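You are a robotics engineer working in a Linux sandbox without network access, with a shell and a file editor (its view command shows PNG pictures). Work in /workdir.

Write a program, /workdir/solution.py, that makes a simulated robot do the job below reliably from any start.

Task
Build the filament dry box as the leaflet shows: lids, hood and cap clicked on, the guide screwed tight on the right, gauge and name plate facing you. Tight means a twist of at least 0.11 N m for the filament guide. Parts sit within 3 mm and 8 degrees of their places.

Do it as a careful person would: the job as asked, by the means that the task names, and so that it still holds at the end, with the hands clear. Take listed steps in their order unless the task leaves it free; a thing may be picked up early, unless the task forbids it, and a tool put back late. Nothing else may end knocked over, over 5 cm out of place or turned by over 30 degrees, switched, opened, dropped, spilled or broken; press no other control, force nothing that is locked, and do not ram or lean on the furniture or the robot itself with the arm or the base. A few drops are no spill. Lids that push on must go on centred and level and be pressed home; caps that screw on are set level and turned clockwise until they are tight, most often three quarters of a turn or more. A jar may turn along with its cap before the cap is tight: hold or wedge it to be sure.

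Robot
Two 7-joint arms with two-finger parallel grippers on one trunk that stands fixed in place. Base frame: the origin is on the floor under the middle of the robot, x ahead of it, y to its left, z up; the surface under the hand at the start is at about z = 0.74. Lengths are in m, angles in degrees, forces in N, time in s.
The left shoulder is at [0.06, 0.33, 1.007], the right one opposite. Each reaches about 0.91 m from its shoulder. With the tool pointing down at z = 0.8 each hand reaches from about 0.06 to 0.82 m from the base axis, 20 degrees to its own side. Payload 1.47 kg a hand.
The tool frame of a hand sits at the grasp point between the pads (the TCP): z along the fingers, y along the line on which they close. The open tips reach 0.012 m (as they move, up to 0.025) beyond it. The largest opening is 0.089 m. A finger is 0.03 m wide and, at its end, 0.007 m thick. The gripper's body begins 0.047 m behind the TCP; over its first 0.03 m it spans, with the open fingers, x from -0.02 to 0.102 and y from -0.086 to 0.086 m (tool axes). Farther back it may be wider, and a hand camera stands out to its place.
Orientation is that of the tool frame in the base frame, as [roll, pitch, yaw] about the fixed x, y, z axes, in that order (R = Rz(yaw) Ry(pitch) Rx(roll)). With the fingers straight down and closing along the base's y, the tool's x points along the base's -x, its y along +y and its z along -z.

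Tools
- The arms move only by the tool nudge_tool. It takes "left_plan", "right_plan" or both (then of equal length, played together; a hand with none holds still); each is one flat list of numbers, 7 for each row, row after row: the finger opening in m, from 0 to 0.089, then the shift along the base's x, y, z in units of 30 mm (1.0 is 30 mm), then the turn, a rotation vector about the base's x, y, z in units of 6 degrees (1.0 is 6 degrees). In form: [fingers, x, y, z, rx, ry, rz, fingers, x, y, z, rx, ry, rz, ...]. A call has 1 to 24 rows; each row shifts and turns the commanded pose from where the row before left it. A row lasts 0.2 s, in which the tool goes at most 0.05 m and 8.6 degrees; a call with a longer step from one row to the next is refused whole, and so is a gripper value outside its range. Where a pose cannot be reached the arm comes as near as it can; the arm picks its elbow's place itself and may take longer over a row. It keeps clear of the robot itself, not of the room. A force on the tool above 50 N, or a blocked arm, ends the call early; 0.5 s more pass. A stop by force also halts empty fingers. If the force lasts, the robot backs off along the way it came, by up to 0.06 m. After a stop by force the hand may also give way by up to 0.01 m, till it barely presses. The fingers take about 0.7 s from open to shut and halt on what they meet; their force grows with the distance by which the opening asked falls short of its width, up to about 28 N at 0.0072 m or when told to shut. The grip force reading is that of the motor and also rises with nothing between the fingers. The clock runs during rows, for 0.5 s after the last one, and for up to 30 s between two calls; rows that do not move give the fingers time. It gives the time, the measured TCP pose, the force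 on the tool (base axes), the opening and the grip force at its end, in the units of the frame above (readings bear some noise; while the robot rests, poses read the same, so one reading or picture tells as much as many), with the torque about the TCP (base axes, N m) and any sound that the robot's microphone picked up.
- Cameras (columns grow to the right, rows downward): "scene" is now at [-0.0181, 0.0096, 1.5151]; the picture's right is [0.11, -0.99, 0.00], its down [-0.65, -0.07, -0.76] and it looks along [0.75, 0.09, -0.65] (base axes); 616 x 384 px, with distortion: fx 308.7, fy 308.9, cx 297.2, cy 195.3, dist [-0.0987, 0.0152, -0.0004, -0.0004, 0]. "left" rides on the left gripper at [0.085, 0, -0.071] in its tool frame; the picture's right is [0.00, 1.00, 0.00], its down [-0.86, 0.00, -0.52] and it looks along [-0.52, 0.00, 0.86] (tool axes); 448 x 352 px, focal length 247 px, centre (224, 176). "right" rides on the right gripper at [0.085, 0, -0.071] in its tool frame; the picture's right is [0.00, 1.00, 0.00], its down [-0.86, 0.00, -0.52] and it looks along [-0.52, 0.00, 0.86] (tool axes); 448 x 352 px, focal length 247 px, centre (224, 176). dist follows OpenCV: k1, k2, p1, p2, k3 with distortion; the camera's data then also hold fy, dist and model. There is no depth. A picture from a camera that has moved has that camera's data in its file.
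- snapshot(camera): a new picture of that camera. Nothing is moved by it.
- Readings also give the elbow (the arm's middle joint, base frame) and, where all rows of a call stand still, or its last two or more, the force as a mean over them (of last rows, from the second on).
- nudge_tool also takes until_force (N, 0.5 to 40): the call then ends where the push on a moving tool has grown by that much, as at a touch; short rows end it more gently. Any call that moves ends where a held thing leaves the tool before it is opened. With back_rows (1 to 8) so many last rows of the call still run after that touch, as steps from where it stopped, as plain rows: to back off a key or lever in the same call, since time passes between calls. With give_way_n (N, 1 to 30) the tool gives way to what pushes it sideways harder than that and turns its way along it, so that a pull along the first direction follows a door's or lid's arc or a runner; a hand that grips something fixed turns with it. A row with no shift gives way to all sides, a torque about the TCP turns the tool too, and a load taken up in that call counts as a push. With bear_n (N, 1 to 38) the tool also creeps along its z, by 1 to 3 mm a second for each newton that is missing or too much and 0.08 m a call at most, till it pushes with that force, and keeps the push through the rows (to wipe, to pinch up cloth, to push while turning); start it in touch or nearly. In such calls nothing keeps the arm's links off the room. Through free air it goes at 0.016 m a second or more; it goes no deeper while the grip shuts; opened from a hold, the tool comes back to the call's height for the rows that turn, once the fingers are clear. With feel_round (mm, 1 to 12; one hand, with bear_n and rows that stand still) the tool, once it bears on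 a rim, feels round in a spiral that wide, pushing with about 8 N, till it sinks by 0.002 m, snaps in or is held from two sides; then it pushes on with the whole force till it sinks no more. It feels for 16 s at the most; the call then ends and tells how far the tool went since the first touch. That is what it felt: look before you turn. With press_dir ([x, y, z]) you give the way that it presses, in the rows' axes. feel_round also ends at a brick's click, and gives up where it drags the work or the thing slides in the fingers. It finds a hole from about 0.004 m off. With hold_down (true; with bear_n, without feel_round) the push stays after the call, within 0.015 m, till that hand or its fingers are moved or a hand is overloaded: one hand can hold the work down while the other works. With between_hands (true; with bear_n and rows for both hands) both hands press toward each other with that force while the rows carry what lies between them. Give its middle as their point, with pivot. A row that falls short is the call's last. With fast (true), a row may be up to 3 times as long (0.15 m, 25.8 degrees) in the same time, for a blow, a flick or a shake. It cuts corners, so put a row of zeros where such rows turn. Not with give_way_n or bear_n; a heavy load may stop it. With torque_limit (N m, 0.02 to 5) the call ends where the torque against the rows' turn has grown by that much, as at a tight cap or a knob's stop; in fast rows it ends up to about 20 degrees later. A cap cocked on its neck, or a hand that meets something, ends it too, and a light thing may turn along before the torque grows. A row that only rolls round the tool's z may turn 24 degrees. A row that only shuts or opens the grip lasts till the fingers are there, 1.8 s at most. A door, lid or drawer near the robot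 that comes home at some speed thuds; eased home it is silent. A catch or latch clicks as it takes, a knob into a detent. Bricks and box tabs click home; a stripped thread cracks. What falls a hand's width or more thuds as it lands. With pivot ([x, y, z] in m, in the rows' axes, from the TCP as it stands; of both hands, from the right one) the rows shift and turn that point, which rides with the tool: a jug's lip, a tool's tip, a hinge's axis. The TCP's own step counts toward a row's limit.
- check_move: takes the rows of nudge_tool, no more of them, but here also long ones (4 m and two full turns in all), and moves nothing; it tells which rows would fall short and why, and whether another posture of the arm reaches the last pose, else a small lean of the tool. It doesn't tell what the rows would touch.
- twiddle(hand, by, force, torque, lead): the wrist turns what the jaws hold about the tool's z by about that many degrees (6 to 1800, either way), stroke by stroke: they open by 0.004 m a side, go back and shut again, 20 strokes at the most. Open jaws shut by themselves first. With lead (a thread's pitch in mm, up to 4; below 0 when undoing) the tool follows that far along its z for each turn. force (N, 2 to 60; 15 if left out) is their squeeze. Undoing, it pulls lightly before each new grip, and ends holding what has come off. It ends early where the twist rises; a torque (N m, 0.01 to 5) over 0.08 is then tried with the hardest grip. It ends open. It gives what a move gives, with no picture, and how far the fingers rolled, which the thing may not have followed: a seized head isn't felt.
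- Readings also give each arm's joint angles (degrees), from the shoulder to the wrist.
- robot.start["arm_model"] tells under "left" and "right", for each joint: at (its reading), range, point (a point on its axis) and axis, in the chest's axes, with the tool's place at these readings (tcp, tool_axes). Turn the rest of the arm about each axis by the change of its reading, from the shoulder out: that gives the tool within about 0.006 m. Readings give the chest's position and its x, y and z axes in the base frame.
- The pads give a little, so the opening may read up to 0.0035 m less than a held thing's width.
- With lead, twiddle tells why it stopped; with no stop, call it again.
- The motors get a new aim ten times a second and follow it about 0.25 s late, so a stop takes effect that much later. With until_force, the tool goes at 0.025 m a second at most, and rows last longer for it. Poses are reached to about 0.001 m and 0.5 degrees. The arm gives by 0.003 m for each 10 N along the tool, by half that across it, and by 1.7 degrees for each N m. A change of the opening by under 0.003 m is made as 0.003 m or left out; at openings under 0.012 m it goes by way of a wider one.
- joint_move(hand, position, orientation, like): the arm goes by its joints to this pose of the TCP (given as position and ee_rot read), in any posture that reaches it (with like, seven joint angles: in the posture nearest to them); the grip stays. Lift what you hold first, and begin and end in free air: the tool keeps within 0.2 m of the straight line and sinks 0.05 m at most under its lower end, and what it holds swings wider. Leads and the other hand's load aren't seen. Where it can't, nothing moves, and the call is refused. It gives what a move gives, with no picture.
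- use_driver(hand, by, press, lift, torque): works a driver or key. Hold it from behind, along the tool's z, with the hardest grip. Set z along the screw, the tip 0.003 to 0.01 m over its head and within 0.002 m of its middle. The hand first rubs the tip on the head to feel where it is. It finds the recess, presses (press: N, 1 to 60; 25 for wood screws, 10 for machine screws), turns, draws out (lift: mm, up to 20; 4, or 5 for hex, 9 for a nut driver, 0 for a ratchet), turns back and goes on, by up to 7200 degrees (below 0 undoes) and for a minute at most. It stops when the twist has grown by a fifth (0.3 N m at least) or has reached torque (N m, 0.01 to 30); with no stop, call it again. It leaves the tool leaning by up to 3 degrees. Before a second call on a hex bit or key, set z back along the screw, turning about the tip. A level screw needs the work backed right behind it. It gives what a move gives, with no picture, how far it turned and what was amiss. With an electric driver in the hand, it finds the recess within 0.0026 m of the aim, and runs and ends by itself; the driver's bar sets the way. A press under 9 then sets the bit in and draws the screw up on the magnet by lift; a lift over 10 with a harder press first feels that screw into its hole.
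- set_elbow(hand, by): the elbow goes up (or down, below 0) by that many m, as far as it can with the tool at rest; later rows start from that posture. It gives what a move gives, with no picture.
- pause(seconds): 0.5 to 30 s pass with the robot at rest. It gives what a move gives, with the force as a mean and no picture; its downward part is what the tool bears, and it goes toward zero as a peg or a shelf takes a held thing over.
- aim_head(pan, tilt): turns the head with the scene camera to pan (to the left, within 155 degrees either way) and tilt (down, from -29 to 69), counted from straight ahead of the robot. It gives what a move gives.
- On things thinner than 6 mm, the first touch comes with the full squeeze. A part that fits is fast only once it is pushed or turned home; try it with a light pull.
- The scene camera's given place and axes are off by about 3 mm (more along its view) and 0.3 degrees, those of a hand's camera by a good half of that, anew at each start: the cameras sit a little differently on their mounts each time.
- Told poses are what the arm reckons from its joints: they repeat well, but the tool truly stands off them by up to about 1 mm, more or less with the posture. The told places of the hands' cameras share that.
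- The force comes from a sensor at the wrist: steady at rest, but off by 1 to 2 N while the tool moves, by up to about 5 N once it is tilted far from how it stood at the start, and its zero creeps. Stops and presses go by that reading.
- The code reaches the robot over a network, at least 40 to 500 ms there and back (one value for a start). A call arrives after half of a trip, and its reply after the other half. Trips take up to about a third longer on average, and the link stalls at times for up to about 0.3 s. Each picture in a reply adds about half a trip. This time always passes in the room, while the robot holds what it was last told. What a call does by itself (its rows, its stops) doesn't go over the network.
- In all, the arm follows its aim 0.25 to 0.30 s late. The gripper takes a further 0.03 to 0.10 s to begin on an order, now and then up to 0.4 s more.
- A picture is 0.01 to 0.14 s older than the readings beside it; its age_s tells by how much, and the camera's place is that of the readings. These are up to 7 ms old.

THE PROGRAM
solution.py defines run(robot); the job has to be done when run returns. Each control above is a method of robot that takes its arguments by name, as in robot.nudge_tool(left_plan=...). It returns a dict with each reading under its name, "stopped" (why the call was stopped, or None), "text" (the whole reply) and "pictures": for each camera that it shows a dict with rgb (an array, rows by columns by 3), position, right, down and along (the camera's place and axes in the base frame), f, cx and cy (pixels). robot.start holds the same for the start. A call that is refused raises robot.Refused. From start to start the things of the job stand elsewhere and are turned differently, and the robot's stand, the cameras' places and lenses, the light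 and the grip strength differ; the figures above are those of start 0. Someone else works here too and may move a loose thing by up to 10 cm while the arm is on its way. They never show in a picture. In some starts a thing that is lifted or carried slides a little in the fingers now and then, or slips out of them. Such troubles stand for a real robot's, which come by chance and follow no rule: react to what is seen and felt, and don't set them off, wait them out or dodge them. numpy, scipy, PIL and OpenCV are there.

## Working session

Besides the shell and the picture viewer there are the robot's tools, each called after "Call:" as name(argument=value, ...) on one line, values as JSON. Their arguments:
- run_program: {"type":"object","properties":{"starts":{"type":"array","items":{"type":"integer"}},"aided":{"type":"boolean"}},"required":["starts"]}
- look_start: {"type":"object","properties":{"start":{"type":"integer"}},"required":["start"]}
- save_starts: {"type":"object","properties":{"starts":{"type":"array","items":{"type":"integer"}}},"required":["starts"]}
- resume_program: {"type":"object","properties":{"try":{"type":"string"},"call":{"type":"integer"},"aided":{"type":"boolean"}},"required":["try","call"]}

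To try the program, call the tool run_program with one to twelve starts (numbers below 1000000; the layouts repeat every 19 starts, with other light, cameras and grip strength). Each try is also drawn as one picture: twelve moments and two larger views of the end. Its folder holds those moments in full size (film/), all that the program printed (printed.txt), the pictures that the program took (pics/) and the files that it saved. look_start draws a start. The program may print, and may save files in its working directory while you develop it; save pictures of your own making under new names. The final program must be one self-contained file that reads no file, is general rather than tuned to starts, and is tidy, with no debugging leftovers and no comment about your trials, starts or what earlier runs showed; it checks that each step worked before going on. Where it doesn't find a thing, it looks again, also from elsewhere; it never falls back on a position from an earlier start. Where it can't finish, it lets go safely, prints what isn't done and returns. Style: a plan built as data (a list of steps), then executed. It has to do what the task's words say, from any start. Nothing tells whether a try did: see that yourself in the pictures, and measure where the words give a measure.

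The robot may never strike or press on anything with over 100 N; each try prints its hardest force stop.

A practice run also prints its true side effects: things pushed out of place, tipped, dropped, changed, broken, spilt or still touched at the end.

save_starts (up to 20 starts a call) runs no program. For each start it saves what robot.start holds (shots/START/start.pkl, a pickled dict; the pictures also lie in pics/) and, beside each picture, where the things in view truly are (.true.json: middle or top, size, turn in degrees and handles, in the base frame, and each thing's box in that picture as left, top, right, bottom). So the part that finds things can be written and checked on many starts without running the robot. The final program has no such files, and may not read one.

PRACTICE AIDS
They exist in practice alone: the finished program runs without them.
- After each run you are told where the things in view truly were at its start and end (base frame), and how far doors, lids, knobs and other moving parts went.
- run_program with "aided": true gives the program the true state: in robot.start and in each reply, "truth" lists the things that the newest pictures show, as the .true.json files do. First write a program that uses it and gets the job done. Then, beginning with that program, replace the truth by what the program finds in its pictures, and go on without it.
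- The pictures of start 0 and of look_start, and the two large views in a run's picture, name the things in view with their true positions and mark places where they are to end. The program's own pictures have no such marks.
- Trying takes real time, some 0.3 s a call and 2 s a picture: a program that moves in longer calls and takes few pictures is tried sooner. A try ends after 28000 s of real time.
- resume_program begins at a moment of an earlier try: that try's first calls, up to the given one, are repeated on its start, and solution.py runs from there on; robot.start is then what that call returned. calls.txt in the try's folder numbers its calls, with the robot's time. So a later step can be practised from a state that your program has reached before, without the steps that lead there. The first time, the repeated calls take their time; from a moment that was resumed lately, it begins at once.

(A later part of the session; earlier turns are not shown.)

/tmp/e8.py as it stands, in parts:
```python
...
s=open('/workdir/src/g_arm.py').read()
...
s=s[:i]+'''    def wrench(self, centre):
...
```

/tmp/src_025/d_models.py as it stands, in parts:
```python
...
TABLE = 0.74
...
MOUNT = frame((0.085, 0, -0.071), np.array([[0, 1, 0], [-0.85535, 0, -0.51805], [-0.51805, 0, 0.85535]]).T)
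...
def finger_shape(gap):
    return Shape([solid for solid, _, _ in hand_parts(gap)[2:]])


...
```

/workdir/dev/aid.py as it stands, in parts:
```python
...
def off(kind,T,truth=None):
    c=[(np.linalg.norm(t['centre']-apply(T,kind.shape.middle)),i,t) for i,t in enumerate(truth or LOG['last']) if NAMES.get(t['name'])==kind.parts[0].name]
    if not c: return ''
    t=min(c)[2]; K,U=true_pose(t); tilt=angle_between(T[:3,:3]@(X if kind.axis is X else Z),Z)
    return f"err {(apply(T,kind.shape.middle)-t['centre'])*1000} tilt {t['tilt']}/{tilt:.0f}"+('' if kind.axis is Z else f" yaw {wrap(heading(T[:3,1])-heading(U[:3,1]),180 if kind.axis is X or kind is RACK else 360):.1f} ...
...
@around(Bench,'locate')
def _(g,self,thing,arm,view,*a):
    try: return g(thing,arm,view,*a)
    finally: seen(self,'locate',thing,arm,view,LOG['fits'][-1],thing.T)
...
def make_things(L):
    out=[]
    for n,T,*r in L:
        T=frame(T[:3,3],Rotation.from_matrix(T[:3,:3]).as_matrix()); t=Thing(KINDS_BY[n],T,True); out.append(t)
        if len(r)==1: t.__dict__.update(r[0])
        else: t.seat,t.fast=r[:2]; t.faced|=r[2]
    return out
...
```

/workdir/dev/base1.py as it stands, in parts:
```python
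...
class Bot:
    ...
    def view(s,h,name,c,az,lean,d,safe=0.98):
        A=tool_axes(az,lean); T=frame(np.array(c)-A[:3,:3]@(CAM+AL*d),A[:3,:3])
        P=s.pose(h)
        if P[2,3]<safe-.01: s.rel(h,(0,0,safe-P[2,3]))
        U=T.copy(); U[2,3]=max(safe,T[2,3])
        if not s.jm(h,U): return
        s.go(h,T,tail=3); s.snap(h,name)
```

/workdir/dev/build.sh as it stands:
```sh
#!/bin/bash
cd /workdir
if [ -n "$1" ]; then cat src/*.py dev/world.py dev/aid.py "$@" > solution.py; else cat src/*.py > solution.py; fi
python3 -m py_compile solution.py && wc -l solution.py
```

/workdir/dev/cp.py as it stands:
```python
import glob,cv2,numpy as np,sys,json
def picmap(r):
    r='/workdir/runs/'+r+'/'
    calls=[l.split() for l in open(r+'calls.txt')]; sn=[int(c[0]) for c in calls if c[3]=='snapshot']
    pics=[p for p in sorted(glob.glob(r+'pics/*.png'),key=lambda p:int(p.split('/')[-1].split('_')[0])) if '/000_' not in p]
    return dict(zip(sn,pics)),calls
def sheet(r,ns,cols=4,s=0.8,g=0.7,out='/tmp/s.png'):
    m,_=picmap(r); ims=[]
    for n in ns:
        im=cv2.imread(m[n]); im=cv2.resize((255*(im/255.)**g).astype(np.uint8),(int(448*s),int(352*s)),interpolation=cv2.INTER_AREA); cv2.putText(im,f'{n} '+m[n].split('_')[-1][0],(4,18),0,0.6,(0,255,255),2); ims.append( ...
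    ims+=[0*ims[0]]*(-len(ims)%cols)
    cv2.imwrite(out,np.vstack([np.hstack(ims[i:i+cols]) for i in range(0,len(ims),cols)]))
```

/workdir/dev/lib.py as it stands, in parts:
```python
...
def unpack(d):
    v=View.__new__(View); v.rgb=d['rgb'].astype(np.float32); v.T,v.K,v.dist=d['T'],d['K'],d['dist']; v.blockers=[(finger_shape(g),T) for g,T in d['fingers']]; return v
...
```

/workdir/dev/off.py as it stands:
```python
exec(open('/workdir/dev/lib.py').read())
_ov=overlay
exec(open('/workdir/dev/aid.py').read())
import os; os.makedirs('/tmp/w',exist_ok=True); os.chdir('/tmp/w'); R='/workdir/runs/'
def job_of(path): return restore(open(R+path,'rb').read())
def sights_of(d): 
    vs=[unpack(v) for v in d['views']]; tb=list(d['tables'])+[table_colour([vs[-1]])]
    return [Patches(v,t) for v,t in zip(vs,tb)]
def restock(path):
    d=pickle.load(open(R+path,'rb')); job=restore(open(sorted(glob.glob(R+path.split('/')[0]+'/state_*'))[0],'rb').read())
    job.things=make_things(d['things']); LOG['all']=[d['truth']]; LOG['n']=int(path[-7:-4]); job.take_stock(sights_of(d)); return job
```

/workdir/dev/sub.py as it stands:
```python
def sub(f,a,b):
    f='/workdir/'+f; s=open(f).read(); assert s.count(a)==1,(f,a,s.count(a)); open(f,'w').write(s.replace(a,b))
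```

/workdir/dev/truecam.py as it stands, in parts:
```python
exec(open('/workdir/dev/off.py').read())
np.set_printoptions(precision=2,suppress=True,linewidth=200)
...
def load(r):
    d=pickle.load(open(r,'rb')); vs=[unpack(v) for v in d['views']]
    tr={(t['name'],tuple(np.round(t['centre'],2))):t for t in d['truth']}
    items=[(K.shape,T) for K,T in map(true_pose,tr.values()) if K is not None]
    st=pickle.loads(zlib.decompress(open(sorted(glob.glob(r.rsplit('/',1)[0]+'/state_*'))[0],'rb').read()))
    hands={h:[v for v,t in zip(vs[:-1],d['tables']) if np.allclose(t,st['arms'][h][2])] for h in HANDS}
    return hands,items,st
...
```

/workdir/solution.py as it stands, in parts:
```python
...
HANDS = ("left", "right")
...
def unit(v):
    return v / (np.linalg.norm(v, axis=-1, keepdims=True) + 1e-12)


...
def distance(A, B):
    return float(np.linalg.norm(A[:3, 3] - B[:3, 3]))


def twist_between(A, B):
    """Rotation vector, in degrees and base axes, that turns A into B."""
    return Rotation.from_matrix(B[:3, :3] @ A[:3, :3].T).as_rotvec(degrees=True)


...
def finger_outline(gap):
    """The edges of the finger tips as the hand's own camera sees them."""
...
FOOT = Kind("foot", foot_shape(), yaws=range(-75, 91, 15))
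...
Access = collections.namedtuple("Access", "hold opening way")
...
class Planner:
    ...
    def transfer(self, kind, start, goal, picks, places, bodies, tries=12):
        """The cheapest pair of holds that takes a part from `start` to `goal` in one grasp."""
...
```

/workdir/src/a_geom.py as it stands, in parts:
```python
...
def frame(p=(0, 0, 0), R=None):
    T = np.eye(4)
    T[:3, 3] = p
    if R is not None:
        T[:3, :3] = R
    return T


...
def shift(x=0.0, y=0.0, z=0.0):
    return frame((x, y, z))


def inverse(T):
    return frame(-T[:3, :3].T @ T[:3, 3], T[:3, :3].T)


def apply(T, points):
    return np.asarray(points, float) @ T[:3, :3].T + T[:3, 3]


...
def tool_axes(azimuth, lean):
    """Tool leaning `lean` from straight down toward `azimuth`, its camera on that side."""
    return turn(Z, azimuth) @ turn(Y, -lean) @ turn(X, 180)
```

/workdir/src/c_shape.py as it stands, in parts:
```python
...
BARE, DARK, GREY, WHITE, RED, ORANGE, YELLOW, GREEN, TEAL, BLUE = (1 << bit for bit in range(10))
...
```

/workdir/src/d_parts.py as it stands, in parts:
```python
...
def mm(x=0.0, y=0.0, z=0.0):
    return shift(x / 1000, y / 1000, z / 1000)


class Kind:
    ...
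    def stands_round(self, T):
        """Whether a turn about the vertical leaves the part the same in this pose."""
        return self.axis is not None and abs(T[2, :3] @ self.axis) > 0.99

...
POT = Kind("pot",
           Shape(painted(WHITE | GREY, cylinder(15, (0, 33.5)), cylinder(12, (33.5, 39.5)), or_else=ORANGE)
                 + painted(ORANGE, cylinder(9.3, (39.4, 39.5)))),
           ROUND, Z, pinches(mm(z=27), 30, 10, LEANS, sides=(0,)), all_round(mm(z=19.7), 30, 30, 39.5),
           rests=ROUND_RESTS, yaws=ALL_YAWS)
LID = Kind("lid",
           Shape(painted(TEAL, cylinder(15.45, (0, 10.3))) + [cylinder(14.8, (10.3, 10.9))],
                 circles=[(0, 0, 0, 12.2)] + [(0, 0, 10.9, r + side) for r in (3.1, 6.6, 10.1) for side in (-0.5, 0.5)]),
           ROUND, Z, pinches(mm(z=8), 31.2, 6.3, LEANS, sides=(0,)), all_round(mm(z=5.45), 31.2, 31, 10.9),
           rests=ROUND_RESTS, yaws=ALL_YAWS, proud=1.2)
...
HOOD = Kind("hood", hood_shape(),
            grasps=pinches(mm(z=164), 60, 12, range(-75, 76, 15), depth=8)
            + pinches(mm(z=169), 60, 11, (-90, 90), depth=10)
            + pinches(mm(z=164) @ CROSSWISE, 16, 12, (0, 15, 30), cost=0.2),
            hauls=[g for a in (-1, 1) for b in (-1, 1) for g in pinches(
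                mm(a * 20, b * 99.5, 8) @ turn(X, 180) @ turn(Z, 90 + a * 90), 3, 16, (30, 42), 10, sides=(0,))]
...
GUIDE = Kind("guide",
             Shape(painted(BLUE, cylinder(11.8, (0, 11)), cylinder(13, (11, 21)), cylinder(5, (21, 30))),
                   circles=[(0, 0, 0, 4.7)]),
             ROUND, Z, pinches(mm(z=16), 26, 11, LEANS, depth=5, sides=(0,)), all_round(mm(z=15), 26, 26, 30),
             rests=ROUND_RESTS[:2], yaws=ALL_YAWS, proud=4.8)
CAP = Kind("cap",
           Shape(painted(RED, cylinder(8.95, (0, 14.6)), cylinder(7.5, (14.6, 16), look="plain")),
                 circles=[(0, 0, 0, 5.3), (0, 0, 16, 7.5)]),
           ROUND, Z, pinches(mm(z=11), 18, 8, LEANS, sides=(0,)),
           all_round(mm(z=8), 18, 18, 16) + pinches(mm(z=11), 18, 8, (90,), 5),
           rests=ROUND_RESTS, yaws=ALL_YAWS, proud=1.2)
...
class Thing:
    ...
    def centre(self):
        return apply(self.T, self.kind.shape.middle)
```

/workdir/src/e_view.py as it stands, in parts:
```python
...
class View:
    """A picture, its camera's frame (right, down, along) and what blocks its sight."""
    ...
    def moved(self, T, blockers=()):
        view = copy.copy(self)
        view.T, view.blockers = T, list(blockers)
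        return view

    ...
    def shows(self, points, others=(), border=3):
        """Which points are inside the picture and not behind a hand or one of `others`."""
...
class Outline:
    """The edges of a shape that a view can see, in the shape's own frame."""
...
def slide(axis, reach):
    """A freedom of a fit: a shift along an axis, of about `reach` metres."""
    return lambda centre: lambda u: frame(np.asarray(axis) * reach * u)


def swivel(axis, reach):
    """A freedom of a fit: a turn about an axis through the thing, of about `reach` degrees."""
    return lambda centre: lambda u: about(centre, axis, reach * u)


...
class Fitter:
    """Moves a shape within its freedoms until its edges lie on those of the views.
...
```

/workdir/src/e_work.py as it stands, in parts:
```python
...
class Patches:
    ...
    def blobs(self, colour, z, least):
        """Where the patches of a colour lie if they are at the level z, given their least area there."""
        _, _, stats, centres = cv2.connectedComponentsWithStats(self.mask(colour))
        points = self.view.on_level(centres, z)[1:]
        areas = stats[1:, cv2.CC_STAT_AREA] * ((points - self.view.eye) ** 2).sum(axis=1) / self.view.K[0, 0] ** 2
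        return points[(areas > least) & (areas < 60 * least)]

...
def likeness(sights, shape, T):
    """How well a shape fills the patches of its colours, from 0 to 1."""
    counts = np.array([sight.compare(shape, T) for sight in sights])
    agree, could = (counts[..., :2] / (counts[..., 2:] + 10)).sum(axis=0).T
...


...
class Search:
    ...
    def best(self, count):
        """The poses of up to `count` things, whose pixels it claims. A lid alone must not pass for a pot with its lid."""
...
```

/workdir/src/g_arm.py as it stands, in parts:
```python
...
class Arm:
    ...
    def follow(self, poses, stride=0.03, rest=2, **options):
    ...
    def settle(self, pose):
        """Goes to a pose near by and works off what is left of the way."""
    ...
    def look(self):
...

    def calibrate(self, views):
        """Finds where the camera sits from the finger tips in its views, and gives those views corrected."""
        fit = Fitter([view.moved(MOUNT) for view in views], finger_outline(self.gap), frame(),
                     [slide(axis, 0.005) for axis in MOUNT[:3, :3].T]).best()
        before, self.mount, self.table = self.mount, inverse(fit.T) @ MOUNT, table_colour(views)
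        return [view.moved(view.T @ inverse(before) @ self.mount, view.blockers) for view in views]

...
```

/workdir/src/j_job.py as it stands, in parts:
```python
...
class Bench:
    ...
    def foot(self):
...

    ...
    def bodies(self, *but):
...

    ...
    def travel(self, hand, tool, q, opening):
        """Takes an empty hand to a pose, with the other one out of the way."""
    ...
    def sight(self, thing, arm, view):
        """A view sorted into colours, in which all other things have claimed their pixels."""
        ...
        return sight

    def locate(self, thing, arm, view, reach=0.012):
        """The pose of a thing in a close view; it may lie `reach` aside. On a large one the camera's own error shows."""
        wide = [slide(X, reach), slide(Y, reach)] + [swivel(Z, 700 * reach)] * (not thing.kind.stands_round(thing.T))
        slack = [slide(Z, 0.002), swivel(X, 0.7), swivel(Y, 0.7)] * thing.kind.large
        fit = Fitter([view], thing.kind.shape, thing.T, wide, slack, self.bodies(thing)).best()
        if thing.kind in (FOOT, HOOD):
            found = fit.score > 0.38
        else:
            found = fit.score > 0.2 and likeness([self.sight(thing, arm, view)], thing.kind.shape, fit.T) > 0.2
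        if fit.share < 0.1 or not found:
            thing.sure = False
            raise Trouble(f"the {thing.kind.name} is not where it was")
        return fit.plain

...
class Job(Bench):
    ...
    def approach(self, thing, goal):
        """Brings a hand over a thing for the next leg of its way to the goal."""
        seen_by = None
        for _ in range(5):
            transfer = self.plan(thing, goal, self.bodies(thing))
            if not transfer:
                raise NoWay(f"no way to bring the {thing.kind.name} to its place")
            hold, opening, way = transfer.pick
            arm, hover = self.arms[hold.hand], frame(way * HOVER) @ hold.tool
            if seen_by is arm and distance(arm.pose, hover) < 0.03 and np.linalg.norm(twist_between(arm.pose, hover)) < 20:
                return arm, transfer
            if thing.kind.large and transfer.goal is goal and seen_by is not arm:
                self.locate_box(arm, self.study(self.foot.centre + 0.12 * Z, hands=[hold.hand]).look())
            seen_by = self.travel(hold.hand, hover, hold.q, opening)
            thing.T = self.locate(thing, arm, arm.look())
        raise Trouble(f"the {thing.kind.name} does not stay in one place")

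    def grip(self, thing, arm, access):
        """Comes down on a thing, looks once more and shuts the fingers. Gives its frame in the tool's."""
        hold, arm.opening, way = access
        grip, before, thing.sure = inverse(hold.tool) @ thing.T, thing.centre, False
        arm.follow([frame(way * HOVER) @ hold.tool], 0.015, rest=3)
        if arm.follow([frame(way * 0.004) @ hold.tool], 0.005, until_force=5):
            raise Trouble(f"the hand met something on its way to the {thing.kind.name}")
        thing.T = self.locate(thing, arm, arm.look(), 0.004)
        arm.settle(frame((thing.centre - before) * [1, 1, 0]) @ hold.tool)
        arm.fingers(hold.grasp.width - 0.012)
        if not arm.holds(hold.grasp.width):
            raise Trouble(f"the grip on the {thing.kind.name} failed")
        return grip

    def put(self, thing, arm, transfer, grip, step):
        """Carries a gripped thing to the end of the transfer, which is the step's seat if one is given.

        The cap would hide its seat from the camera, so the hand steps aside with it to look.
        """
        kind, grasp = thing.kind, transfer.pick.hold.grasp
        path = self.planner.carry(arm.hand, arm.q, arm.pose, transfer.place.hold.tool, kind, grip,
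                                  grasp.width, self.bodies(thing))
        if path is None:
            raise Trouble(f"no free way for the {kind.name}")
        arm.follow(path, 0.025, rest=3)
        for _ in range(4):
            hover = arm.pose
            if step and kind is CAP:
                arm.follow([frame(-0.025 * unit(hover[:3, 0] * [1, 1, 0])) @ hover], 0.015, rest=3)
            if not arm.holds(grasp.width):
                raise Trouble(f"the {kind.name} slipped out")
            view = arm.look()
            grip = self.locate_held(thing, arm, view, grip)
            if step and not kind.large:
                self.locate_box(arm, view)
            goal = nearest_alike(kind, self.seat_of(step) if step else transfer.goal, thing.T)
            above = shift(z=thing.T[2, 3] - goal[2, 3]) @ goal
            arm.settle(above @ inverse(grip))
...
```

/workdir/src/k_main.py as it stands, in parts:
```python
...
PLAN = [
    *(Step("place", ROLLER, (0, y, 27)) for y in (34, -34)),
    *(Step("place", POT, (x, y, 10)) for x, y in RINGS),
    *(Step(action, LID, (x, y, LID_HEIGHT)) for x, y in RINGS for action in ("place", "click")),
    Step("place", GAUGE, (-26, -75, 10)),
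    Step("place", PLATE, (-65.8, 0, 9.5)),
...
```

```bash
cd /workdir; cat > /tmp/c4.py <<'E'
exec(open('/workdir/dev/off.py').read()); exec(open('/workdir/dev/cp.py').read())
job=job_of('049_start177/'+sorted(os.path.basename(p) for p in glob.glob(R+'049_start177/state_*'))[0])
m,_=picmap('048_start177')
def view_of(n,gap):
    j=json.load(open(m[n].replace('.png','.json'))); j['rgb']=cv2.imread(m[n])[...,::-1]; v=View(j); tool=v.T@inverse(MOUNT); arm=job.arms[m[n].split('_')[-1][:-4]]
    return v.moved(tool@arm.mount,[(finger_shape(gap),tool)]),arm
pot=min((t for t in job.things if t.kind is POT),key=lambda t:np.hypot(*(t.centre[:2]-[.831,.059])))
v,arm=view_of(274,0.089); s=job.sight(pot,arm,v); print(s.blobs(ORANGE,TABLE+.0395,5e-5)*1000,pot.centre*1000)
p=min(s.blobs(ORANGE,TABLE+.0395,5e-5),key=lambda p:np.linalg.norm(p-pot.centre)); pot.T=shift(p[0],p[1],TABLE)
for n in (84,133,136,186,189,240,243):
    v,arm=view_of(n,0.054)
    f=Fitter([v],POT.shape,pot.T,[slide(X,.006),slide(Y,.006)],[],job.bodies(pot)).best()
    print(n,f.T[:3,3]*1000,f'{f.score:.2f} {f.share:.2f} L{likeness([job.sight(pot,arm,v)],POT.shape,f.T):.2f}')
E
python3 /tmp/c4.py; grep -n "1[0-9][0-9] " runs/048_start177/calls.txt | sed -n 1,2p
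```

```text
[[901.2  76.6 779.5]
 [913.4 171.1 779.5]
 [863.4 101.  779.5]] [829.8  59.5 759.8]
84 [863.1 100.8 740. ] 0.78 1.00 L0.58
133 [862.8 101.6 740. ] 0.61 1.00 L0.46
136 [863.7 101.4 740. ] 0.47 1.00 L0.07
186 [862.8 101.3 740. ] 0.62 1.00 L0.49
189 [864.  101.4 740. ] 0.47 1.00 L0.08
240 [863.1 101.3 740. ] 0.61 1.00 L0.50
243 [863.8 101.4 740. ] 0.46 1.00 L0.06
100:100 211.4 s nudge_tool
101:101 211.7 s snapshot
```

```bash
cd /workdir; cat > /tmp/fp.py <<'E'
exec(open('/workdir/dev/off.py').read())
import random; random.seed(1)
fs=glob.glob(R+'04[1579]*/*_locate_*.pkl')+glob.glob(R+'038*/*_locate_*.pkl'); random.shuffle(fs)
res=collections.defaultdict(list); t0=time.time()
for f in fs:
    if time.time()-t0>200: break
    if '181' in f: continue
    d=pickle.load(open(f,'rb')); v=unpack(d['view']); th=make_things(d['things']); foot=th[0]; me=th[d['i']]
    done=[(t.kind,t.seat) for t in th if t.seat is not None]
    for step in PLAN:
        if step.action!='place' or (step.kind,step.seat) in done or step.kind.large: continue
        if step.kind is LID and (POT,(*step.seat[:2],10)) not in done: continue
        if step.kind is GUIDE and not any(k is HOOD for k,_ in done): continue
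        if step.kind is CAP and not any(k is GUIDE for k,_ in done): continue
        T=foot.T@mm(*step.seat)@mm(z=step.kind.proud); c=apply(T,step.kind.shape.middle)
        if not v.shows(c)[0] or np.linalg.norm(v.eye-c)>0.3: continue
        if any(np.linalg.norm(t['centre']-c)<0.03 and NAMES.get(t['name'])==step.kind.name for t in d['truth']): continue
        wide=[slide(X,.004),slide(Y,.004)]+[swivel(Z,2.8)]*(not step.kind.stands_round(T))
        fit=Fitter([v],step.kind.shape,T,wide,[],[t.body for t in th]).best()
        res[step.kind.name].append((fit.score*fit.share,fit.score,fit.share))
for k,a in res.items():
    a=np.array(a); print(k,len(a),'score*share pct 50/95/max',np.percentile(a[:,0],[50,95,100]).round(2).tolist())
E
python3 /tmp/fp.py
```

```text
name plate 562 score*share pct 50/95/max [0.25, 0.47, 0.71]
cap 379 score*share pct 50/95/max [0.26, 0.36, 0.45]
lid 380 score*share pct 50/95/max [0.31, 0.44, 0.54]
gauge 540 score*share pct 50/95/max [0.26, 0.54, 0.64]
pot 651 score*share pct 50/95/max [0.23, 0.42, 0.49]
roller 98 score*share pct 50/95/max [0.25, 0.3, 0.33]
guide 26 score*share pct 50/95/max [0.21, 0.26, 0.28]
```

```bash
cd /workdir; grep -v '^   #' runs/038_start131/log.txt | grep -A3 -B4 '#130 locate' | cut -c1-140; cat > /tmp/l2.py <<'E'
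import re,glob,numpy as np,collections
D=collections.defaultdict(list)
for f in sorted(glob.glob('/workdir/runs/0[34]*/log.txt')):
    if '181' in f: continue
    L=[l for l in open(f) if not l.startswith('   #')]
    for l,n in zip(L,L[1:]):
        m=re.match(r' #(\d+) locate (.+?) moved .* s([\d.]+)/([\d.]+) L([\d.]+)',l)
        if m and float(m[3])>.1: D[m[2],'confirm' if ' result ' in n else 'hover' if ' plan ' in n else 'close'].append((float(m[3]),float(m[5])))
for k in sorted(D):
    a=np.array(D[k]); print(k,len(a),'s',np.percentile(a[:,0],[0,2,10,50]).round(2),'L',np.percentile(a[:,1],[0,2,10,50]).round(2))
E
python3 /tmp/l2.py; cd runs/049_start177; python3 -c "
import cv2,numpy as np,pickle
ims=[pickle.load(open(f,'rb'))['view']['rgb'][...,::-1] for f in ('746_held_cap.pkl','749_held_cap.pkl','814_held_cap.pkl','879_held_cap.pkl')]
cv2.imwrite('/tmp/s.png',np.hstack(ims))"
```

```text
 #115 locate pot moved [0.  0.3 0. ] [0. 0. 0.] s0.71/1.00 L0.48 err [-0.4  0.3 -0.2] tilt 0/0 
 #120 held pot moved [-0.2  0.1 -0.2] [0.2 0.1 0. ] s0.66/0.82 L0.58 err [-0.   0.3  0.1] tilt 0/0 
 #120 locate foot moved [-0.7  0.5  0. ] [0.  0.  0.2] s0.60/0.45 L0.48 err [-0.2  0.4 -0.3] tilt 0/0 yaw -0.0 
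 #127 down left 0.4
 #130 locate foot moved [-0.  0.  0.] [0.  0.  0.1] s0.60/0.62 L0.53 err [-0.3  0.4 -0.3] tilt 0/0 yaw 0.1 
 #130 locate pot moved [0.2 0.5 0. ] [0. 0. 0.] s0.69/0.89 L0.15 err [-0.1  0.9 -0.3] tilt 0/0 
 #130 result pot [-22.  77.  10.] None
the pot is not where it was; looking again
 #158 found spool m0 [703.9 250.1 806. ] err [-0.1  0.1  0. ] tilt 90/90 yaw -0.0
('cap', 'close') 115 s [0.34 0.42 0.47 0.64] L [0.57 0.59 0.63 0.66]
('cap', 'confirm') 38 s [0.34 0.37 0.46 0.6 ] L [0.64 0.65 0.65 0.67]
('cap', 'hover') 75 s [0.33 0.36 0.45 0.65] L [0.61 0.62 0.62 0.66]
('foot', 'close') 938 s [0.39 0.45 0.5  0.61] L [0.12 0.31 0.43 0.53]
('foot', 'confirm') 2 s [0.4 0.4 0.4 0.4] L [0.49 0.49 0.49 0.5 ]
('gauge', 'close') 112 s [0.38 0.44 0.56 0.72] L [0.23 0.3  0.35 0.51]
('gauge', 'confirm') 22 s [0.58 0.61 0.64 0.8 ] L [0.37 0.37 0.38 0.41]
('gauge', 'hover') 39 s [0.58 0.66 0.71 0.81] L [0.44 0.47 0.56 0.64]
('guide', 'close') 716 s [0.24 0.47 0.53 0.65] L [0.02 0.32 0.59 0.66]
('guide', 'confirm') 40 s [0.53 0.54 0.58 0.7 ] L [0.62 0.63 0.63 0.66]
('guide', 'hover') 41 s [0.48 0.51 0.56 0.67] L [0.57 0.58 0.6  0.65]
('hood', 'close') 268 s [0.13 0.38 0.58 0.73] L [0.04 0.09 0.21 0.36]
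('hood', 'confirm') 40 s [0.59 0.61 0.68 0.74] L [0.44 0.45 0.46 0.5 ]
('hood', 'hover') 103 s [0.45 0.48 0.55 0.73] L [0.21 0.22 0.23 0.63]
('lid', 'close') 242 s [0.43 0.51 0.57 0.68] L [0.39 0.59 0.66 0.68]
('lid', 'confirm') 118 s [0.44 0.5  0.56 0.66] L [0.44 0.51 0.64 0.68]
('lid', 'hover') 128 s [0.52 0.54 0.59 0.7 ] L [0.54 0.64 0.68 0.69]
('name plate', 'close') 136 s [0.52 0.56 0.61 0.73] L [0.52 0.56 0.58 0.68]
('name plate', 'confirm') 18 s [0.64 0.66 0.72 0.86] L [0.57 0.59 0.65 0.67]
('name plate', 'hover') 46 s [0.61 0.63 0.68 0.8 ] L [0.54 0.59 0.62 0.66]
('pot', 'close') 132 s [0.59 0.6  0.65 0.73] L [0.21 0.41 0.48 0.57]
('pot', 'confirm') 121 s [0.5  0.59 0.65 0.75] L [0.15 0.47 0.5  0.58]
('pot', 'hover') 140 s [0.5  0.55 0.64 0.74] L [0.32 0.37 0.52 0.63]
('pot with its lid', 'close') 3 s [0.5  0.5  0.5  0.52] L [0.41 0.42 0.45 0.59]
('pot with its lid', 'confirm') 1 s [0.45 0.45 0.45 0.45] L [0.32 0.32 0.32 0.32]
('pot with its lid', 'hover') 3 s [0.57 0.57 0.58 0.6 ] L [0.35 0.36 0.41 0.67]
('roller', 'close') 81 s [0.51 0.52 0.54 0.6 ] L [0.57 0.58 0.59 0.62]
('roller', 'confirm') 80 s [0.5  0.51 0.55 0.6 ] L [0.6  0.6  0.61 0.65]
('roller', 'hover') 81 s [0.51 0.53 0.54 0.61] L [0.57 0.58 0.59 0.63]
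('spool', 'close') 46 s [0.43 0.43 0.48 0.62] L [0.6  0.62 0.63 0.65]
('spool', 'confirm') 39 s [0.51 0.53 0.53 0.66] L [0.55 0.55 0.56 0.57]
('spool', 'hover') 46 s [0.48 0.51 0.53 0.66] L [0.63 0.63 0.64 0.66]
```

View /tmp/s.png

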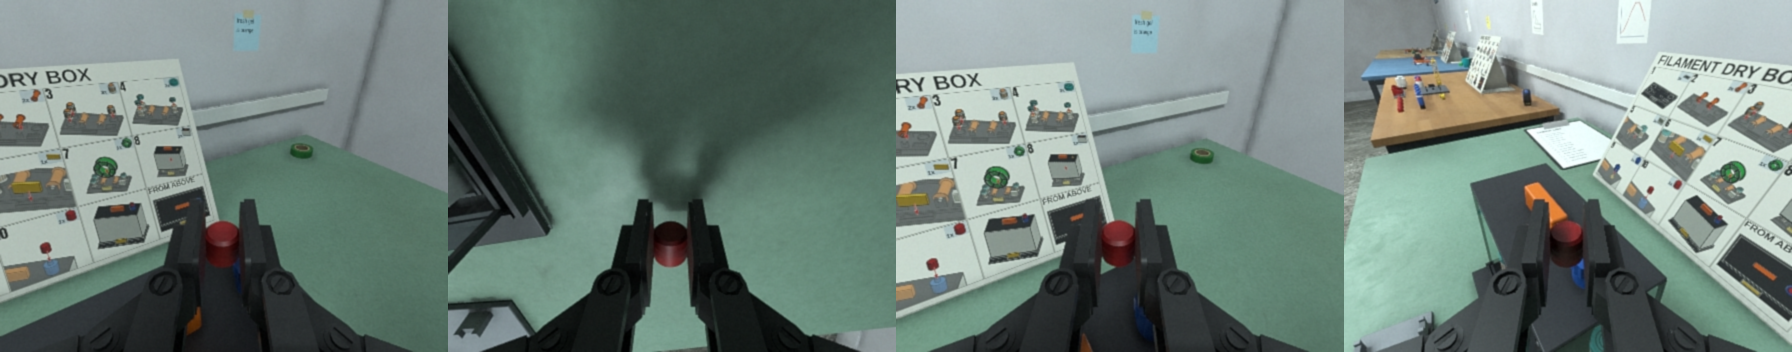

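```bash
cd /workdir; sed -n 1,75p src/d_parts.py | sed -n 10,75p; grep -n "^CAP = " -A6 src/d_parts.py; cat > /tmp/c5.py <<'E'
exec(open('/workdir/dev/off.py').read())
d=pickle.load(open(R+'049_start177/746_held_cap.pkl','rb')); v=unpack(d['view']); th=make_things(d['things']); guide=[t for t in th if t.kind is GUIDE][0]; cap=th[d['i']]
print(cap.centre*1000,guide.centre*1000,v.blockers[0][1][:3,3]*1000)
seat=th[0].T@mm(0,-71.8,183.9)@mm(z=CAP.proud); top=shift(z=0.014)@seat
c=apply(top,CAP.shape.middle)
for lean in (-8,0,8,15,22,30,45,60,75,90):
    row=[]
    for s in (0.025,0.035,0.045,0.055,0.065):
        tool=frame(c-s*X)@tool_axes(0,lean); w=v.moved(tool@MOUNT,[(finger_shape(0.018),tool)])
        row.append(Outline(w,GUIDE.shape,guide.T,[(CAP.shape,shift(x=-s)@top)]+[t.body for t in th if t.kind is HOOD]).share)
    print(lean,np.round(row,2).tolist())
E
python3 /tmp/c5.py
```

```text
    The lowest corner of the pads ends `reach` mm past that origin, at each lean of the tool.
    """
    grasps = []
    for side, lean in itertools.product(sides, leans):
        sin, cos = abs(np.sin(np.radians(lean))), max(np.cos(np.radians(lean)), 1e-3)
        deep = np.clip((reach - 15 * sin) / cos, depth, reach)
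        aside = np.sign(lean) * np.clip((reach - deep * cos) / max(sin, 1e-3) - 15, -11, 0)
        pad = shift(aside / 1000, 0, finger_tip(width / 1000) - deep / 1000)
        grasps.append(Grasp(at @ tool_axes(side, lean) @ inverse(pad), width / 1000, cost + abs(lean - 15) / 60))
    return grasps


def all_round(at, width, across, height):
    """Grasps from all round a part that close along the y of the frame `at` in its middle.

    Some come straight at a face. The others slant into a corner so that the pads clear the table
    with the part on either of the two faces there, and so serve to turn it over.
    """
    grasps = []
    for quarter, deep in enumerate((height, across) * 2):
        grasps += pinches(at @ turn(Y, 90 * quarter), width, min(deep / 2 - 2, 6), (-20, 0, 20), cost=0.6)
    for flip, spin, lean, side in itertools.product((0, 180), (0, 180), (30, 60), (0, 180)):
        sin, cos = np.sin(np.radians(lean)), np.cos(np.radians(lean))
        pinched = height - 2 - 30 * sin + (across / 2 - 2) * sin / cos
        pad = mm(across / 2 - 2 - 15 * cos, 0, 2 + 15 * sin - height / 2) @ tool_axes(0, lean) @ turn(Z, side)
        if pinched > 2.5:
            T = at @ turn(Y, flip) @ turn(Z, spin) @ pad @ shift(z=-finger_tip(width / 1000))
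            grasps.append(Grasp(T, width / 1000, 0.6 + 4 / pinched))
    return grasps


def presses(height, leans=(12, 20, 30, 40, 50, 60)):
    """Poses in which the lower edge of the shut finger tips lies just over the middle of a top."""
    edge = shift(-0.015, 0, finger_tip(0))
    return [Grasp(mm(z=height + 4) @ tool_axes(0, lean) @ inverse(edge), 0.0, lean / 60) for lean in leans]


def mm(x=0.0, y=0.0, z=0.0):
    return shift(x / 1000, y / 1000, z / 1000)


class Kind:
    """A sort of part: its shape, the turns that leave it the same, and the ways to grip it.

    It is laid out in one of the `usual` ways, and can lie on the table in its `rests`; `yaws` are the headings
    that a search tells apart. The `spare` grasps serve where it lies otherwise, the `hauls` to slide it along.
    It stands `proud` of its seat by so many millimetres until it is clicked or screwed home.
    It may be made up of other `parts`.
    """

    def __init__(self, name, shape, turns=(frame(),), axis=None, grasps=(), spare=(), hauls=(),
                 usual=(frame(),), rests=(frame(),), yaws=range(0, 180, 15), proud=0.0, parts=()):
        self.name, self.shape, self.turns, self.axis = name, shape, np.array(turns), axis
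        self.grasps, self.spare, self.hauls, self.yaws, self.proud = list(grasps), list(spare), hauls, yaws, proud
        self.usual, self.rests = ([shift(z=TABLE - (shape.corners @ R[2, :3]).min()) @ R for R in ways]
                                  for ways in (usual, rests))
        self.points = shape.surface(min(0.012, shape.radius / 4))
        self.large, self.parts = bool(shape.radius > 0.05), parts or (self,)

    def stands_round(self, T):
        """Whether a turn about the vertical leaves the part the same in this pose."""
        return self.axis is not None and abs(T[2, :3] @ self.axis) > 0.99

    def end_for_end(self, T):
        return T @ about(self.shape.middle, X, 180)

174:CAP = Kind("cap",
175-           Shape(painted(RED, cylinder(8.95, (0, 14.6)), cylinder(7.5, (14.6, 16), look="plain")),
176-                 circles=[(0, 0, 0, 5.3), (0, 0, 16, 7.5)]),
177-           ROUND, Z, pinches(mm(z=11), 18, 8, LEANS, sides=(0,)),
178-           all_round(mm(z=8), 18, 18, 16) + pinches(mm(z=11), 18, 8, (90,), 5),
179-           rests=ROUND_RESTS, yaws=ALL_YAWS, proud=1.2)
180-MARKED = (GAUGE, PLATE)
[655.6 -98.1 956.9] [ 656.2 -122.9  917.3] [638.7 -88.  967.2]
-8 [1.0, 1.0, 1.0, 1.0, 1.0]
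0 [0.98, 1.0, 1.0, 1.0, 1.0]
8 [0.95, 1.0, 1.0, 1.0, 1.0]
15 [0.93, 1.0, 1.0, 1.0, 1.0]
22 [0.9, 1.0, 1.0, 1.0, 1.0]
30 [0.86, 0.98, 1.0, 1.0, 1.0]
45 [0.77, 0.76, 1.0, 1.0, 1.0]
60 [0.38, 0.62, 0.75, 0.99, 1.0]
75 [0.23, 0.34, 0.51, 0.68, 0.85]
90 [0.09, 0.18, 0.3, 0.42, 0.51]
```

```bash
cd /workdir; cat > /tmp/ed.py <<'E'
exec(open('/workdir/dev/sub.py').read())
sub('src/g_arm.py','''        fit = Fitter([view.moved(MOUNT) for view in views], finger_outline(self.gap), frame(),
                     [slide(axis, 0.005) for axis in MOUNT[:3, :3].T]).best()
''','''        on_mount, freedoms = [view.moved(MOUNT) for view in views], [slide(axis, 0.005) for axis in MOUNT[:3, :3].T]
        fit = max((Fitter(on_mount, finger_outline(self.gap), frame(depth * MOUNT[:3, 2]), freedoms).best()
                   for depth in np.linspace(-0.008, 0.008, 5)), key=lambda fit: fit.score)
''')
sub('src/j_job.py','''    def locate(self, thing, arm, view, reach=0.012):
        """The pose of a thing in a close view; it may lie `reach` aside. On a large one the camera's own error shows."""
''','''    def locate(self, thing, arm, view, reach=0.012, shaded=False):
        """The pose of a thing in a close view; it may lie `reach` aside. On a large one the camera's own error shows.

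        The box is told by its edges alone, and so may a part be whose colours are `shaded` by the hand.
        """
''')
sub('src/j_job.py','''        if thing.kind in (FOOT, HOOD):
            found = fit.score > 0.38
        else:
            found = fit.score > 0.2 and likeness([self.sight(thing, arm, view)], thing.kind.shape, fit.T) > 0.2
        if fit.share < 0.1 or not found:
''','''        is_box = thing.kind in (FOOT, HOOD)
        found = (is_box or shaded) and fit.score > 0.38
        if not (found or is_box):
            found = fit.score > 0.2 and likeness([self.sight(thing, arm, view)], thing.kind.shape, fit.T) > 0.2
        if fit.share < 0.1 or not found:
''')
sub('src/j_job.py','''        thing.T = self.locate(thing, arm, arm.look(), 0.004)
        arm.settle(frame((thing.centre - before) * [1, 1, 0]) @ hold.tool)''','''        thing.T = self.locate(thing, arm, arm.look(), 0.004, shaded=True)
        arm.settle(frame((thing.centre - before) * [1, 1, 0]) @ hold.tool)''')
sub('src/j_job.py','''        """Brings a hand over a thing for the next leg of its way to the goal."""
        seen_by = None
        for _ in range(5):
''','''        """Brings a hand over a thing for the next leg of its way to the goal.

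        The plan is made anew for what the hand sees from there, but less and less readily.
        """
        seen_by = None
        for attempt in range(5):
''')
sub('src/j_job.py','''            seen_by = self.travel(hold.hand, hover, hold.q, opening)
            thing.T = self.locate(thing, arm, arm.look())
''','''            seen_by = self.travel(hold.hand, hover, hold.q, opening)
            before, thing.T = thing.T, self.locate(thing, arm, arm.look(), shaded=True)
            if distance(before, thing.T) < 0.0012 * attempt and np.linalg.norm(twist_between(before, thing.T)) < attempt:
                hold = hold._replace(tool=thing.T @ inverse(before) @ hold.tool)
                return arm, transfer._replace(pick=Access(hold, opening, way))
''')
sub('src/j_job.py','''        The cap would hide its seat from the camera, so the hand steps aside with it to look.
''','''        The cap would hide its seat from the camera, so the hand steps back with it to look, the farther the more it leans.
''')
sub('src/j_job.py','''                arm.follow([frame(-0.025 * unit(hover[:3, 0] * [1, 1, 0])) @ hover], 0.015, rest=3)
''','''                ahead = unit((hover[:3, 0] + hover[:3, 2]) * [1, 1, 0])
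                arm.follow([frame(-(0.065 - 0.04 * hover[2, 2] ** 2) * ahead) @ hover], 0.015, rest=3)
''')
sub('dev/aid.py','''def _(g,self,thing,arm,view,*a):
    try: return g(thing,arm,view,*a)''','''def _(g,self,thing,arm,view,*a,**k):
    try: return g(thing,arm,view,*a,**k)''')
E
python3 /tmp/ed.py; head -3 dev/lib.py; dev/build.sh dev/none.py; cat > /tmp/c6.py <<'E'
import sys; sys.argv=sys.argv[:1]
exec(open('/workdir/dev/truecam.py').read())
rng=np.random.default_rng(0); bad=n=0; t0=time.time(); worst=[]
for r in sorted(glob.glob(R+'*/survey_029.pkl'))[::-1]:
    if time.time()-t0>420: break
    try: hands,items,st=load(r)
    except Exception as e: continue
    for h in HANDS:
        views=[v.moved(MOUNT) for v in hands[h]]; fr=[slide(a,.005) for a in MOUNT[:3,:3].T]
        def cal(T0): return max((Fitter(views,finger_outline(0.0887),frame(d*MOUNT[:3,2])@T0,fr).best() for d in np.linspace(-.008,.008,5)),key=lambda f:f.score)
        t=time.process_time(); ref=cal(frame()); t=time.process_time()-t
        m=(inverse(MOUNT)@inverse(ref.T)@MOUNT)[:3,3]*1000; old=(inverse(MOUNT)@st['arms'][h][0])[:3,3]*1000
        if np.abs(m-old).max()>0.25: print('differs',r.split('/')[-2],h,m,old,ref.score)
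        worst.append(ref.score)
        e=rng.normal(size=3)*[.002,.002,.005]; f=cal(frame(MOUNT[:3,:3]@e)@ref.T); n+=1
        if distance(f.T,ref.T)>0.0004: bad+=1; print('bad',r.split('/')[-2],h,e*1000,distance(f.T,ref.T)*1000,f.score,ref.score)
print(n,bad,'cpu',t,'scores',np.percentile(worst,[0,10,50]))
E
python3 /tmp/c6.py; cp dev/clean_v3.py solution.py
```

```text
import glob,pickle,json,sys,time
sys.path.insert(0,'/workdir/dev')
for _f in sorted(glob.glob('/workdir/src/*.py')): exec(compile(open(_f).read(),_f,'exec'))
2256 solution.py
differs 049_start181 left [-2.32 -0.91  7.29] [-0.18 -1.96  2.22] 0.7748909787091407
differs 047_start168 left [0.04 0.61 0.07] [ 0.04  0.6  -0.42] 0.9289532995176112
differs 047_start168 right [-2.44  0.83 -0.92] [-2.46  0.83 -1.39] 0.9254951656951045
differs 041_start134 left [ 0.71 -0.09  1.99] [ 0.7  -0.1   1.67] 0.8961734880227715
differs 041_start134 right [ 0.51  1.25 -1.08] [ 0.51  1.26 -1.4 ] 0.9265456578474479
differs 041_start129 left [0.23 0.3  0.23] [ 0.22  0.29 -0.25] 0.8590108573303548
differs 041_start129 right [ 2.49 -0.78  0.35] [ 2.49 -0.79 -0.12] 0.8635360125922189
differs 041_start117 left [-0.15 -0.2  -0.67] [-0.15 -0.21 -1.  ] 0.9038249740895826
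differs 041_start117 right [ 0.61 -1.43  3.08] [ 0.61 -1.45  2.77] 0.9031165837224091
differs 038_start129 left [0.23 0.3  0.25] [ 0.22  0.29 -0.24] 0.848490682695318
differs 038_start129 right [ 2.49 -0.77  0.36] [ 2.5  -0.78 -0.11] 0.8637096647010584
differs 038_start123 left [-0.9   0.42 -0.04] [-0.9   0.39 -0.39] 0.7813455507500406
differs 038_start123 right [0.9  0.22 0.48] [0.91 0.21 0.14] 0.7934328392125534
differs 038_start117 left [-0.15 -0.19 -0.67] [-0.16 -0.2  -1.  ] 0.9007535307156299
differs 038_start117 right [ 0.61 -1.43  3.1 ] [ 0.61 -1.45  2.79] 0.9056960006902669
differs 038_start114 left [-0.1   0.93  1.22] [-0.1   0.92  0.91] 0.8825569634514226
differs 038_start114 right [ 2.17 -0.18  2.65] [ 2.18 -0.19  2.33] 0.941158164340138
differs 030_start80 left [ 0.54 -1.1  -2.95] [ 0.54 -1.1  -3.29] 0.9503602275045394
differs 030_start80 right [-1.28  0.08 -0.65] [-1.28  0.07 -0.97] 0.91319878109261
differs 030_start100 left [0.57 1.8  4.57] [0.57 1.79 4.26] 0.9226053898028401
differs 030_start100 right [-1.34 -0.72  0.75] [-1.34 -0.73  0.44] 0.9298725586123091
differs 027_start84 left [-0.22 -1.04  1.24] [-0.23 -1.05  0.92] 0.853442550226556
differs 027_start84 right [-1.48 -0.83 -0.37] [-1.49 -0.84 -0.69] 0.85440421390034
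differs 027_start80 left [ 0.54 -1.09 -2.96] [ 0.54 -1.1  -3.28] 0.9443471617756771
differs 027_start80 right [-1.27  0.1  -0.66] [-1.27  0.09 -0.98] 0.907098324889283
differs 025_start71 left [-0.8  -2.04 -0.56] [-0.82 -2.08 -1.06] 0.8158180249349316
differs 025_start71 right [ 0.12  0.76 -2.07] [ 0.12  0.75 -2.56] 0.9252421927206517
differs 025_start65 left [-0.43 -1.02 -1.78] [-0.44 -1.04 -2.1 ] 0.7614733804771738
differs 025_start65 right [-1.11 -1.43 -0.32] [-1.11 -1.44 -0.66] 0.864435666906408
bad 025_start58 right [-7.54  0.52 -0.13] 6.022424751915838 0.46814235268289445 0.8752713661107697
differs 024_start41 left [0.55 1.65 0.12] [ 0.55  1.65 -0.18] 0.899348282710956
differs 024_start41 right [-0.87  1.02  1.92] [-0.87  1.02  1.6 ] 0.8526906302176139
differs 024_start40 left [ 0.07 -0.17 -0.57] [ 0.07 -0.18 -0.89] 0.9116146622146899
differs 024_start40 right [-0.8   1.5  -0.82] [-0.79  1.5  -1.14] 0.8991084452690117
120 1 cpu 1.3594242260000442 scores [0.76 0.82 0.89]
```

```bash
cd /workdir; cat > /tmp/ed.py <<'E'
exec(open('/workdir/dev/sub.py').read())
sub('src/j_job.py','''        The box is told by its edges alone, and so may a part be whose colours are `shaded` by the hand.
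''','''        Clear edges are enough for the box and for a part that the hand may have `shaded`; else its colours must agree.
''')
E
python3 /tmp/ed.py; cat dev/res.sh; ls runs/049_start177/state_7*; dev/res.sh dev/none.py runs/049_start177/state_718.pkl
```

```text
#!/bin/bash
# res.sh main state.pkl
cd /workdir; dev/build.sh $1; echo "STATE='$(base64 -w0 $2)'" >> solution.py
runs/049_start177/state_718.pkl
runs/049_start177/state_786.pkl
2256 solution.py
```

Call:
resume_program(try="049_start177", call=718, aided=true)

```text
start 177: the program ran to its end; ended at 1820 s after 155 calls; force stops 0; side effects: none; picture: runs/050_start177/film.png
truly, at the start (base frame, m): spool roller middle [0.489, 0.006, 0.763], turned -96.0 degrees; spool roller middle [0.481, -0.063, 0.763], turned -96.0 degrees; silica gel pot middle [0.552, 0.265, 0.76], turned -161.0 degrees; silica gel pot middle [0.831, 0.059, 0.76], turned 22.0 degrees; silica gel pot middle [0.574, 0.11, 0.76], turned -20.0 degrees; humidity gauge middle [0.464, -0.172, 0.756], turned -168.0 degrees; name plate middle [0.51, -0.135, 0.752], turned 171.0 degrees; sample spool middle [0.662, 0.2, 0.806], turned -87.0 degrees; gel pot lid middle [0.517, 0.091, 0.745], turned 104.0 degrees; gel pot lid middle [0.579, 0.198, 0.745], turned -173.0 degrees; gel pot lid middle [0.486, 0.296, 0.745], turned -152.0 degrees; clear hood middle [0.729, -0.308, 0.789], turned 159.0 degrees; filament guide middle [0.537, -0.191, 0.755], turned 107.0 degrees; dust cap middle [0.535, -0.274, 0.748], turned 13.0 degrees; roller holder middle [0.485, -0.028, 0.751], turned -96.0 degrees; spool holder middle [0.662, 0.2, 0.753], turned -87.0 degrees
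truly, at the end (base frame, m): spool roller middle [0.66, -0.017, 0.767], turned -91.0 degrees; spool roller middle [0.659, -0.086, 0.767], turned -91.0 degrees; silica gel pot middle [0.638, 0.025, 0.77], turned -162.0 degrees; silica gel pot middle [0.68, -0.129, 0.77], turned 7.0 degrees; humidity gauge middle [0.633, -0.126, 0.766], turned -91.0 degrees; name plate middle [0.593, -0.051, 0.762], turned -90.0 degrees; sample spool middle [0.659, -0.052, 0.827], turned -91.0 degrees; gel pot lid middle [0.682, 0.025, 0.79], turned 88.0 degrees; gel pot lid middle [0.68, -0.129, 0.79], turned 141.0 degrees; gel pot lid middle [0.638, 0.025, 0.79], turned 177.0 degrees; clear hood middle [0.659, -0.052, 0.836], turned -90.0 degrees; filament guide middle [0.658, -0.124, 0.917], turned 120.0 degrees; dust cap middle [0.658, -0.124, 0.932], turned -88.0 degrees
LEFT 0
```

```bash
cd /workdir; grep -v '^   #' runs/050_start177/log.txt | cut -c1-150
```

```text
== place cap 719 1460.3 cpu 1
 #719 examine cap
 #734 found cap m0 [ 577.8 -233.2  749. ] err [-0.2 -0.2 -0. ] tilt 90/90
 #734 plan cap r39 lean 0/90 open 0.042/0.030 q [   8   26    3  118   -2   36 -156] to [ 656.2 -122.9  925.1]  cpu 7
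 #738 locate cap moved [-0.8  0.4  0. ] [ 0.   0.  -0.3] s0.70/1.00 L0.67 err [-0.9  0.2 -0. ] tilt 90/90 
 #738 plan cap r40 lean 0/90 open 0.042/0.030 q [   8   26    3  118   -2   36 -156] to [ 656.2 -122.9  925.1]  cpu 7
 #741 locate cap moved [-0.7  0.2  0. ] [0.  0.  0.4] s0.63/1.00 L0.67 err [-1.6  0.3 -0. ] tilt 90/90 
 #748 held cap moved [ 0.1 -0.6 -0.4] [0.1 0.  0. ] s0.67/0.64 L0.61 err [-0.1  0.1  1.5] tilt 180/0 
 #748 locate guide moved [ 1.9 -1.   0. ] [0. 0. 0.] s0.66/0.49 L0.49 err [0.1 0.1 0.3] tilt 0/0 
 #756 down left 9.0
 #759 held cap moved [-0.  -0.1  0.2] [ 0.1  0.  -0. ] s0.68/0.64 L0.61 err [0.4 0.3 2.2] tilt 180/0 
 #759 locate guide moved [-0.  0.  0.] [0. 0. 0.] s0.68/0.58 L0.54 err [0.  0.1 0.3] tilt 0/0 
 #768 down left 9.4
 #771 held cap moved [ 0.  -0.2  0.2] [ 0.1  0.  -0. ] s0.68/0.64 L0.61 err [-0.1 -0.7  2.1] tilt 180/0 
 #771 locate guide moved [ 0.1 -0.4  0. ] [0. 0. 0.] s0.67/0.57 L0.54 err [ 0.2 -0.3  0.3] tilt 0/0 
 #779 down left 9.0
 #782 held cap moved [-0.  -0.2  0.2] [0.1 0.  0. ] s0.69/0.65 L0.61 err [ 0.5 -0.5  2.5] tilt 180/0 
 #782 locate guide moved [0.  0.5 0. ] [0. 0. 0.] s0.68/0.56 L0.55 err [0.2 0.2 0.3] tilt 0/0 
 #790 down left 9.3
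 #794 held cap moved [ 0.9 -0.3  1.1] [-0. -0.  0.] s0.64/0.63 L0.63 err [-1.2  0.1  0.2] tilt 90/90 
 #799 down left -0.5
the cap does not go into its place; looking again
 #831 found cap m0 [ 576.5 -231.8  749. ] err [-1.5  1.2 -0. ] tilt 90/90
 #831 stock cpu 7 foot err [-1.5  0.6 -0.3] tilt 0/0 yaw 0.8 unsure []
== place cap 832 1731.0 cpu 29
 #832 plan cap r39 lean 0/90 open 0.042/0.030 q [ 11  29   0 113   1  38  21] to [ 657.2 -123.2  925.1]  cpu 3
 #835 locate cap moved [ 0.6 -0.   0. ] [ 0.  -0.   0.2] s0.78/1.00 L0.65 err [-0.6  0.6 -0. ] tilt 90/90 
 #835 plan cap r40 lean 0/90 open 0.042/0.030 q [ 11  29   0 113   1  38  21] to [ 657.2 -123.2  925.1]  cpu 3
 #838 locate cap moved [ 0.5 -0.2  0. ] [-0.  0. -0.] s0.75/1.00 L0.63 err [-0.1  0.4 -0. ] tilt 90/90 
 #844 held cap moved [-0.3  0.2 -0.3] [0.1 0.  0. ] s0.83/0.64 L0.65 err [-0.1  0.1 -0.1] tilt 1/0 
 #844 locate guide moved [0.5 0.4 0. ] [0. 0. 0.] s0.59/0.41 L0.49 err [-0.2  1.2  0.3] tilt 0/0 
 #848 down left -0.1
 #851 locate guide moved [-0.6  0.3  0. ] [0. 0. 0.] s0.62/0.70 L0.62 err [-0.9  1.4  0.3] tilt 0/0 
 #851 locate cap moved [-0.1  0.3  0. ] [0. 0. 0.] s0.71/1.00 L0.68 err [-1.   0.7  0.1] tilt 0/0 
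 #851 result cap [ -0.1 -71.5 185.1] (0, -71.8, 183.9)
== click cap 852 1780.1 cpu 37
 #857 locate cap moved [ 1.  -0.7  0. ] [0. 0. 0.] s0.46/1.00 L0.67 err [0.  0.1 0.1] tilt 0/0 
the cap clicked
LEFT []
```

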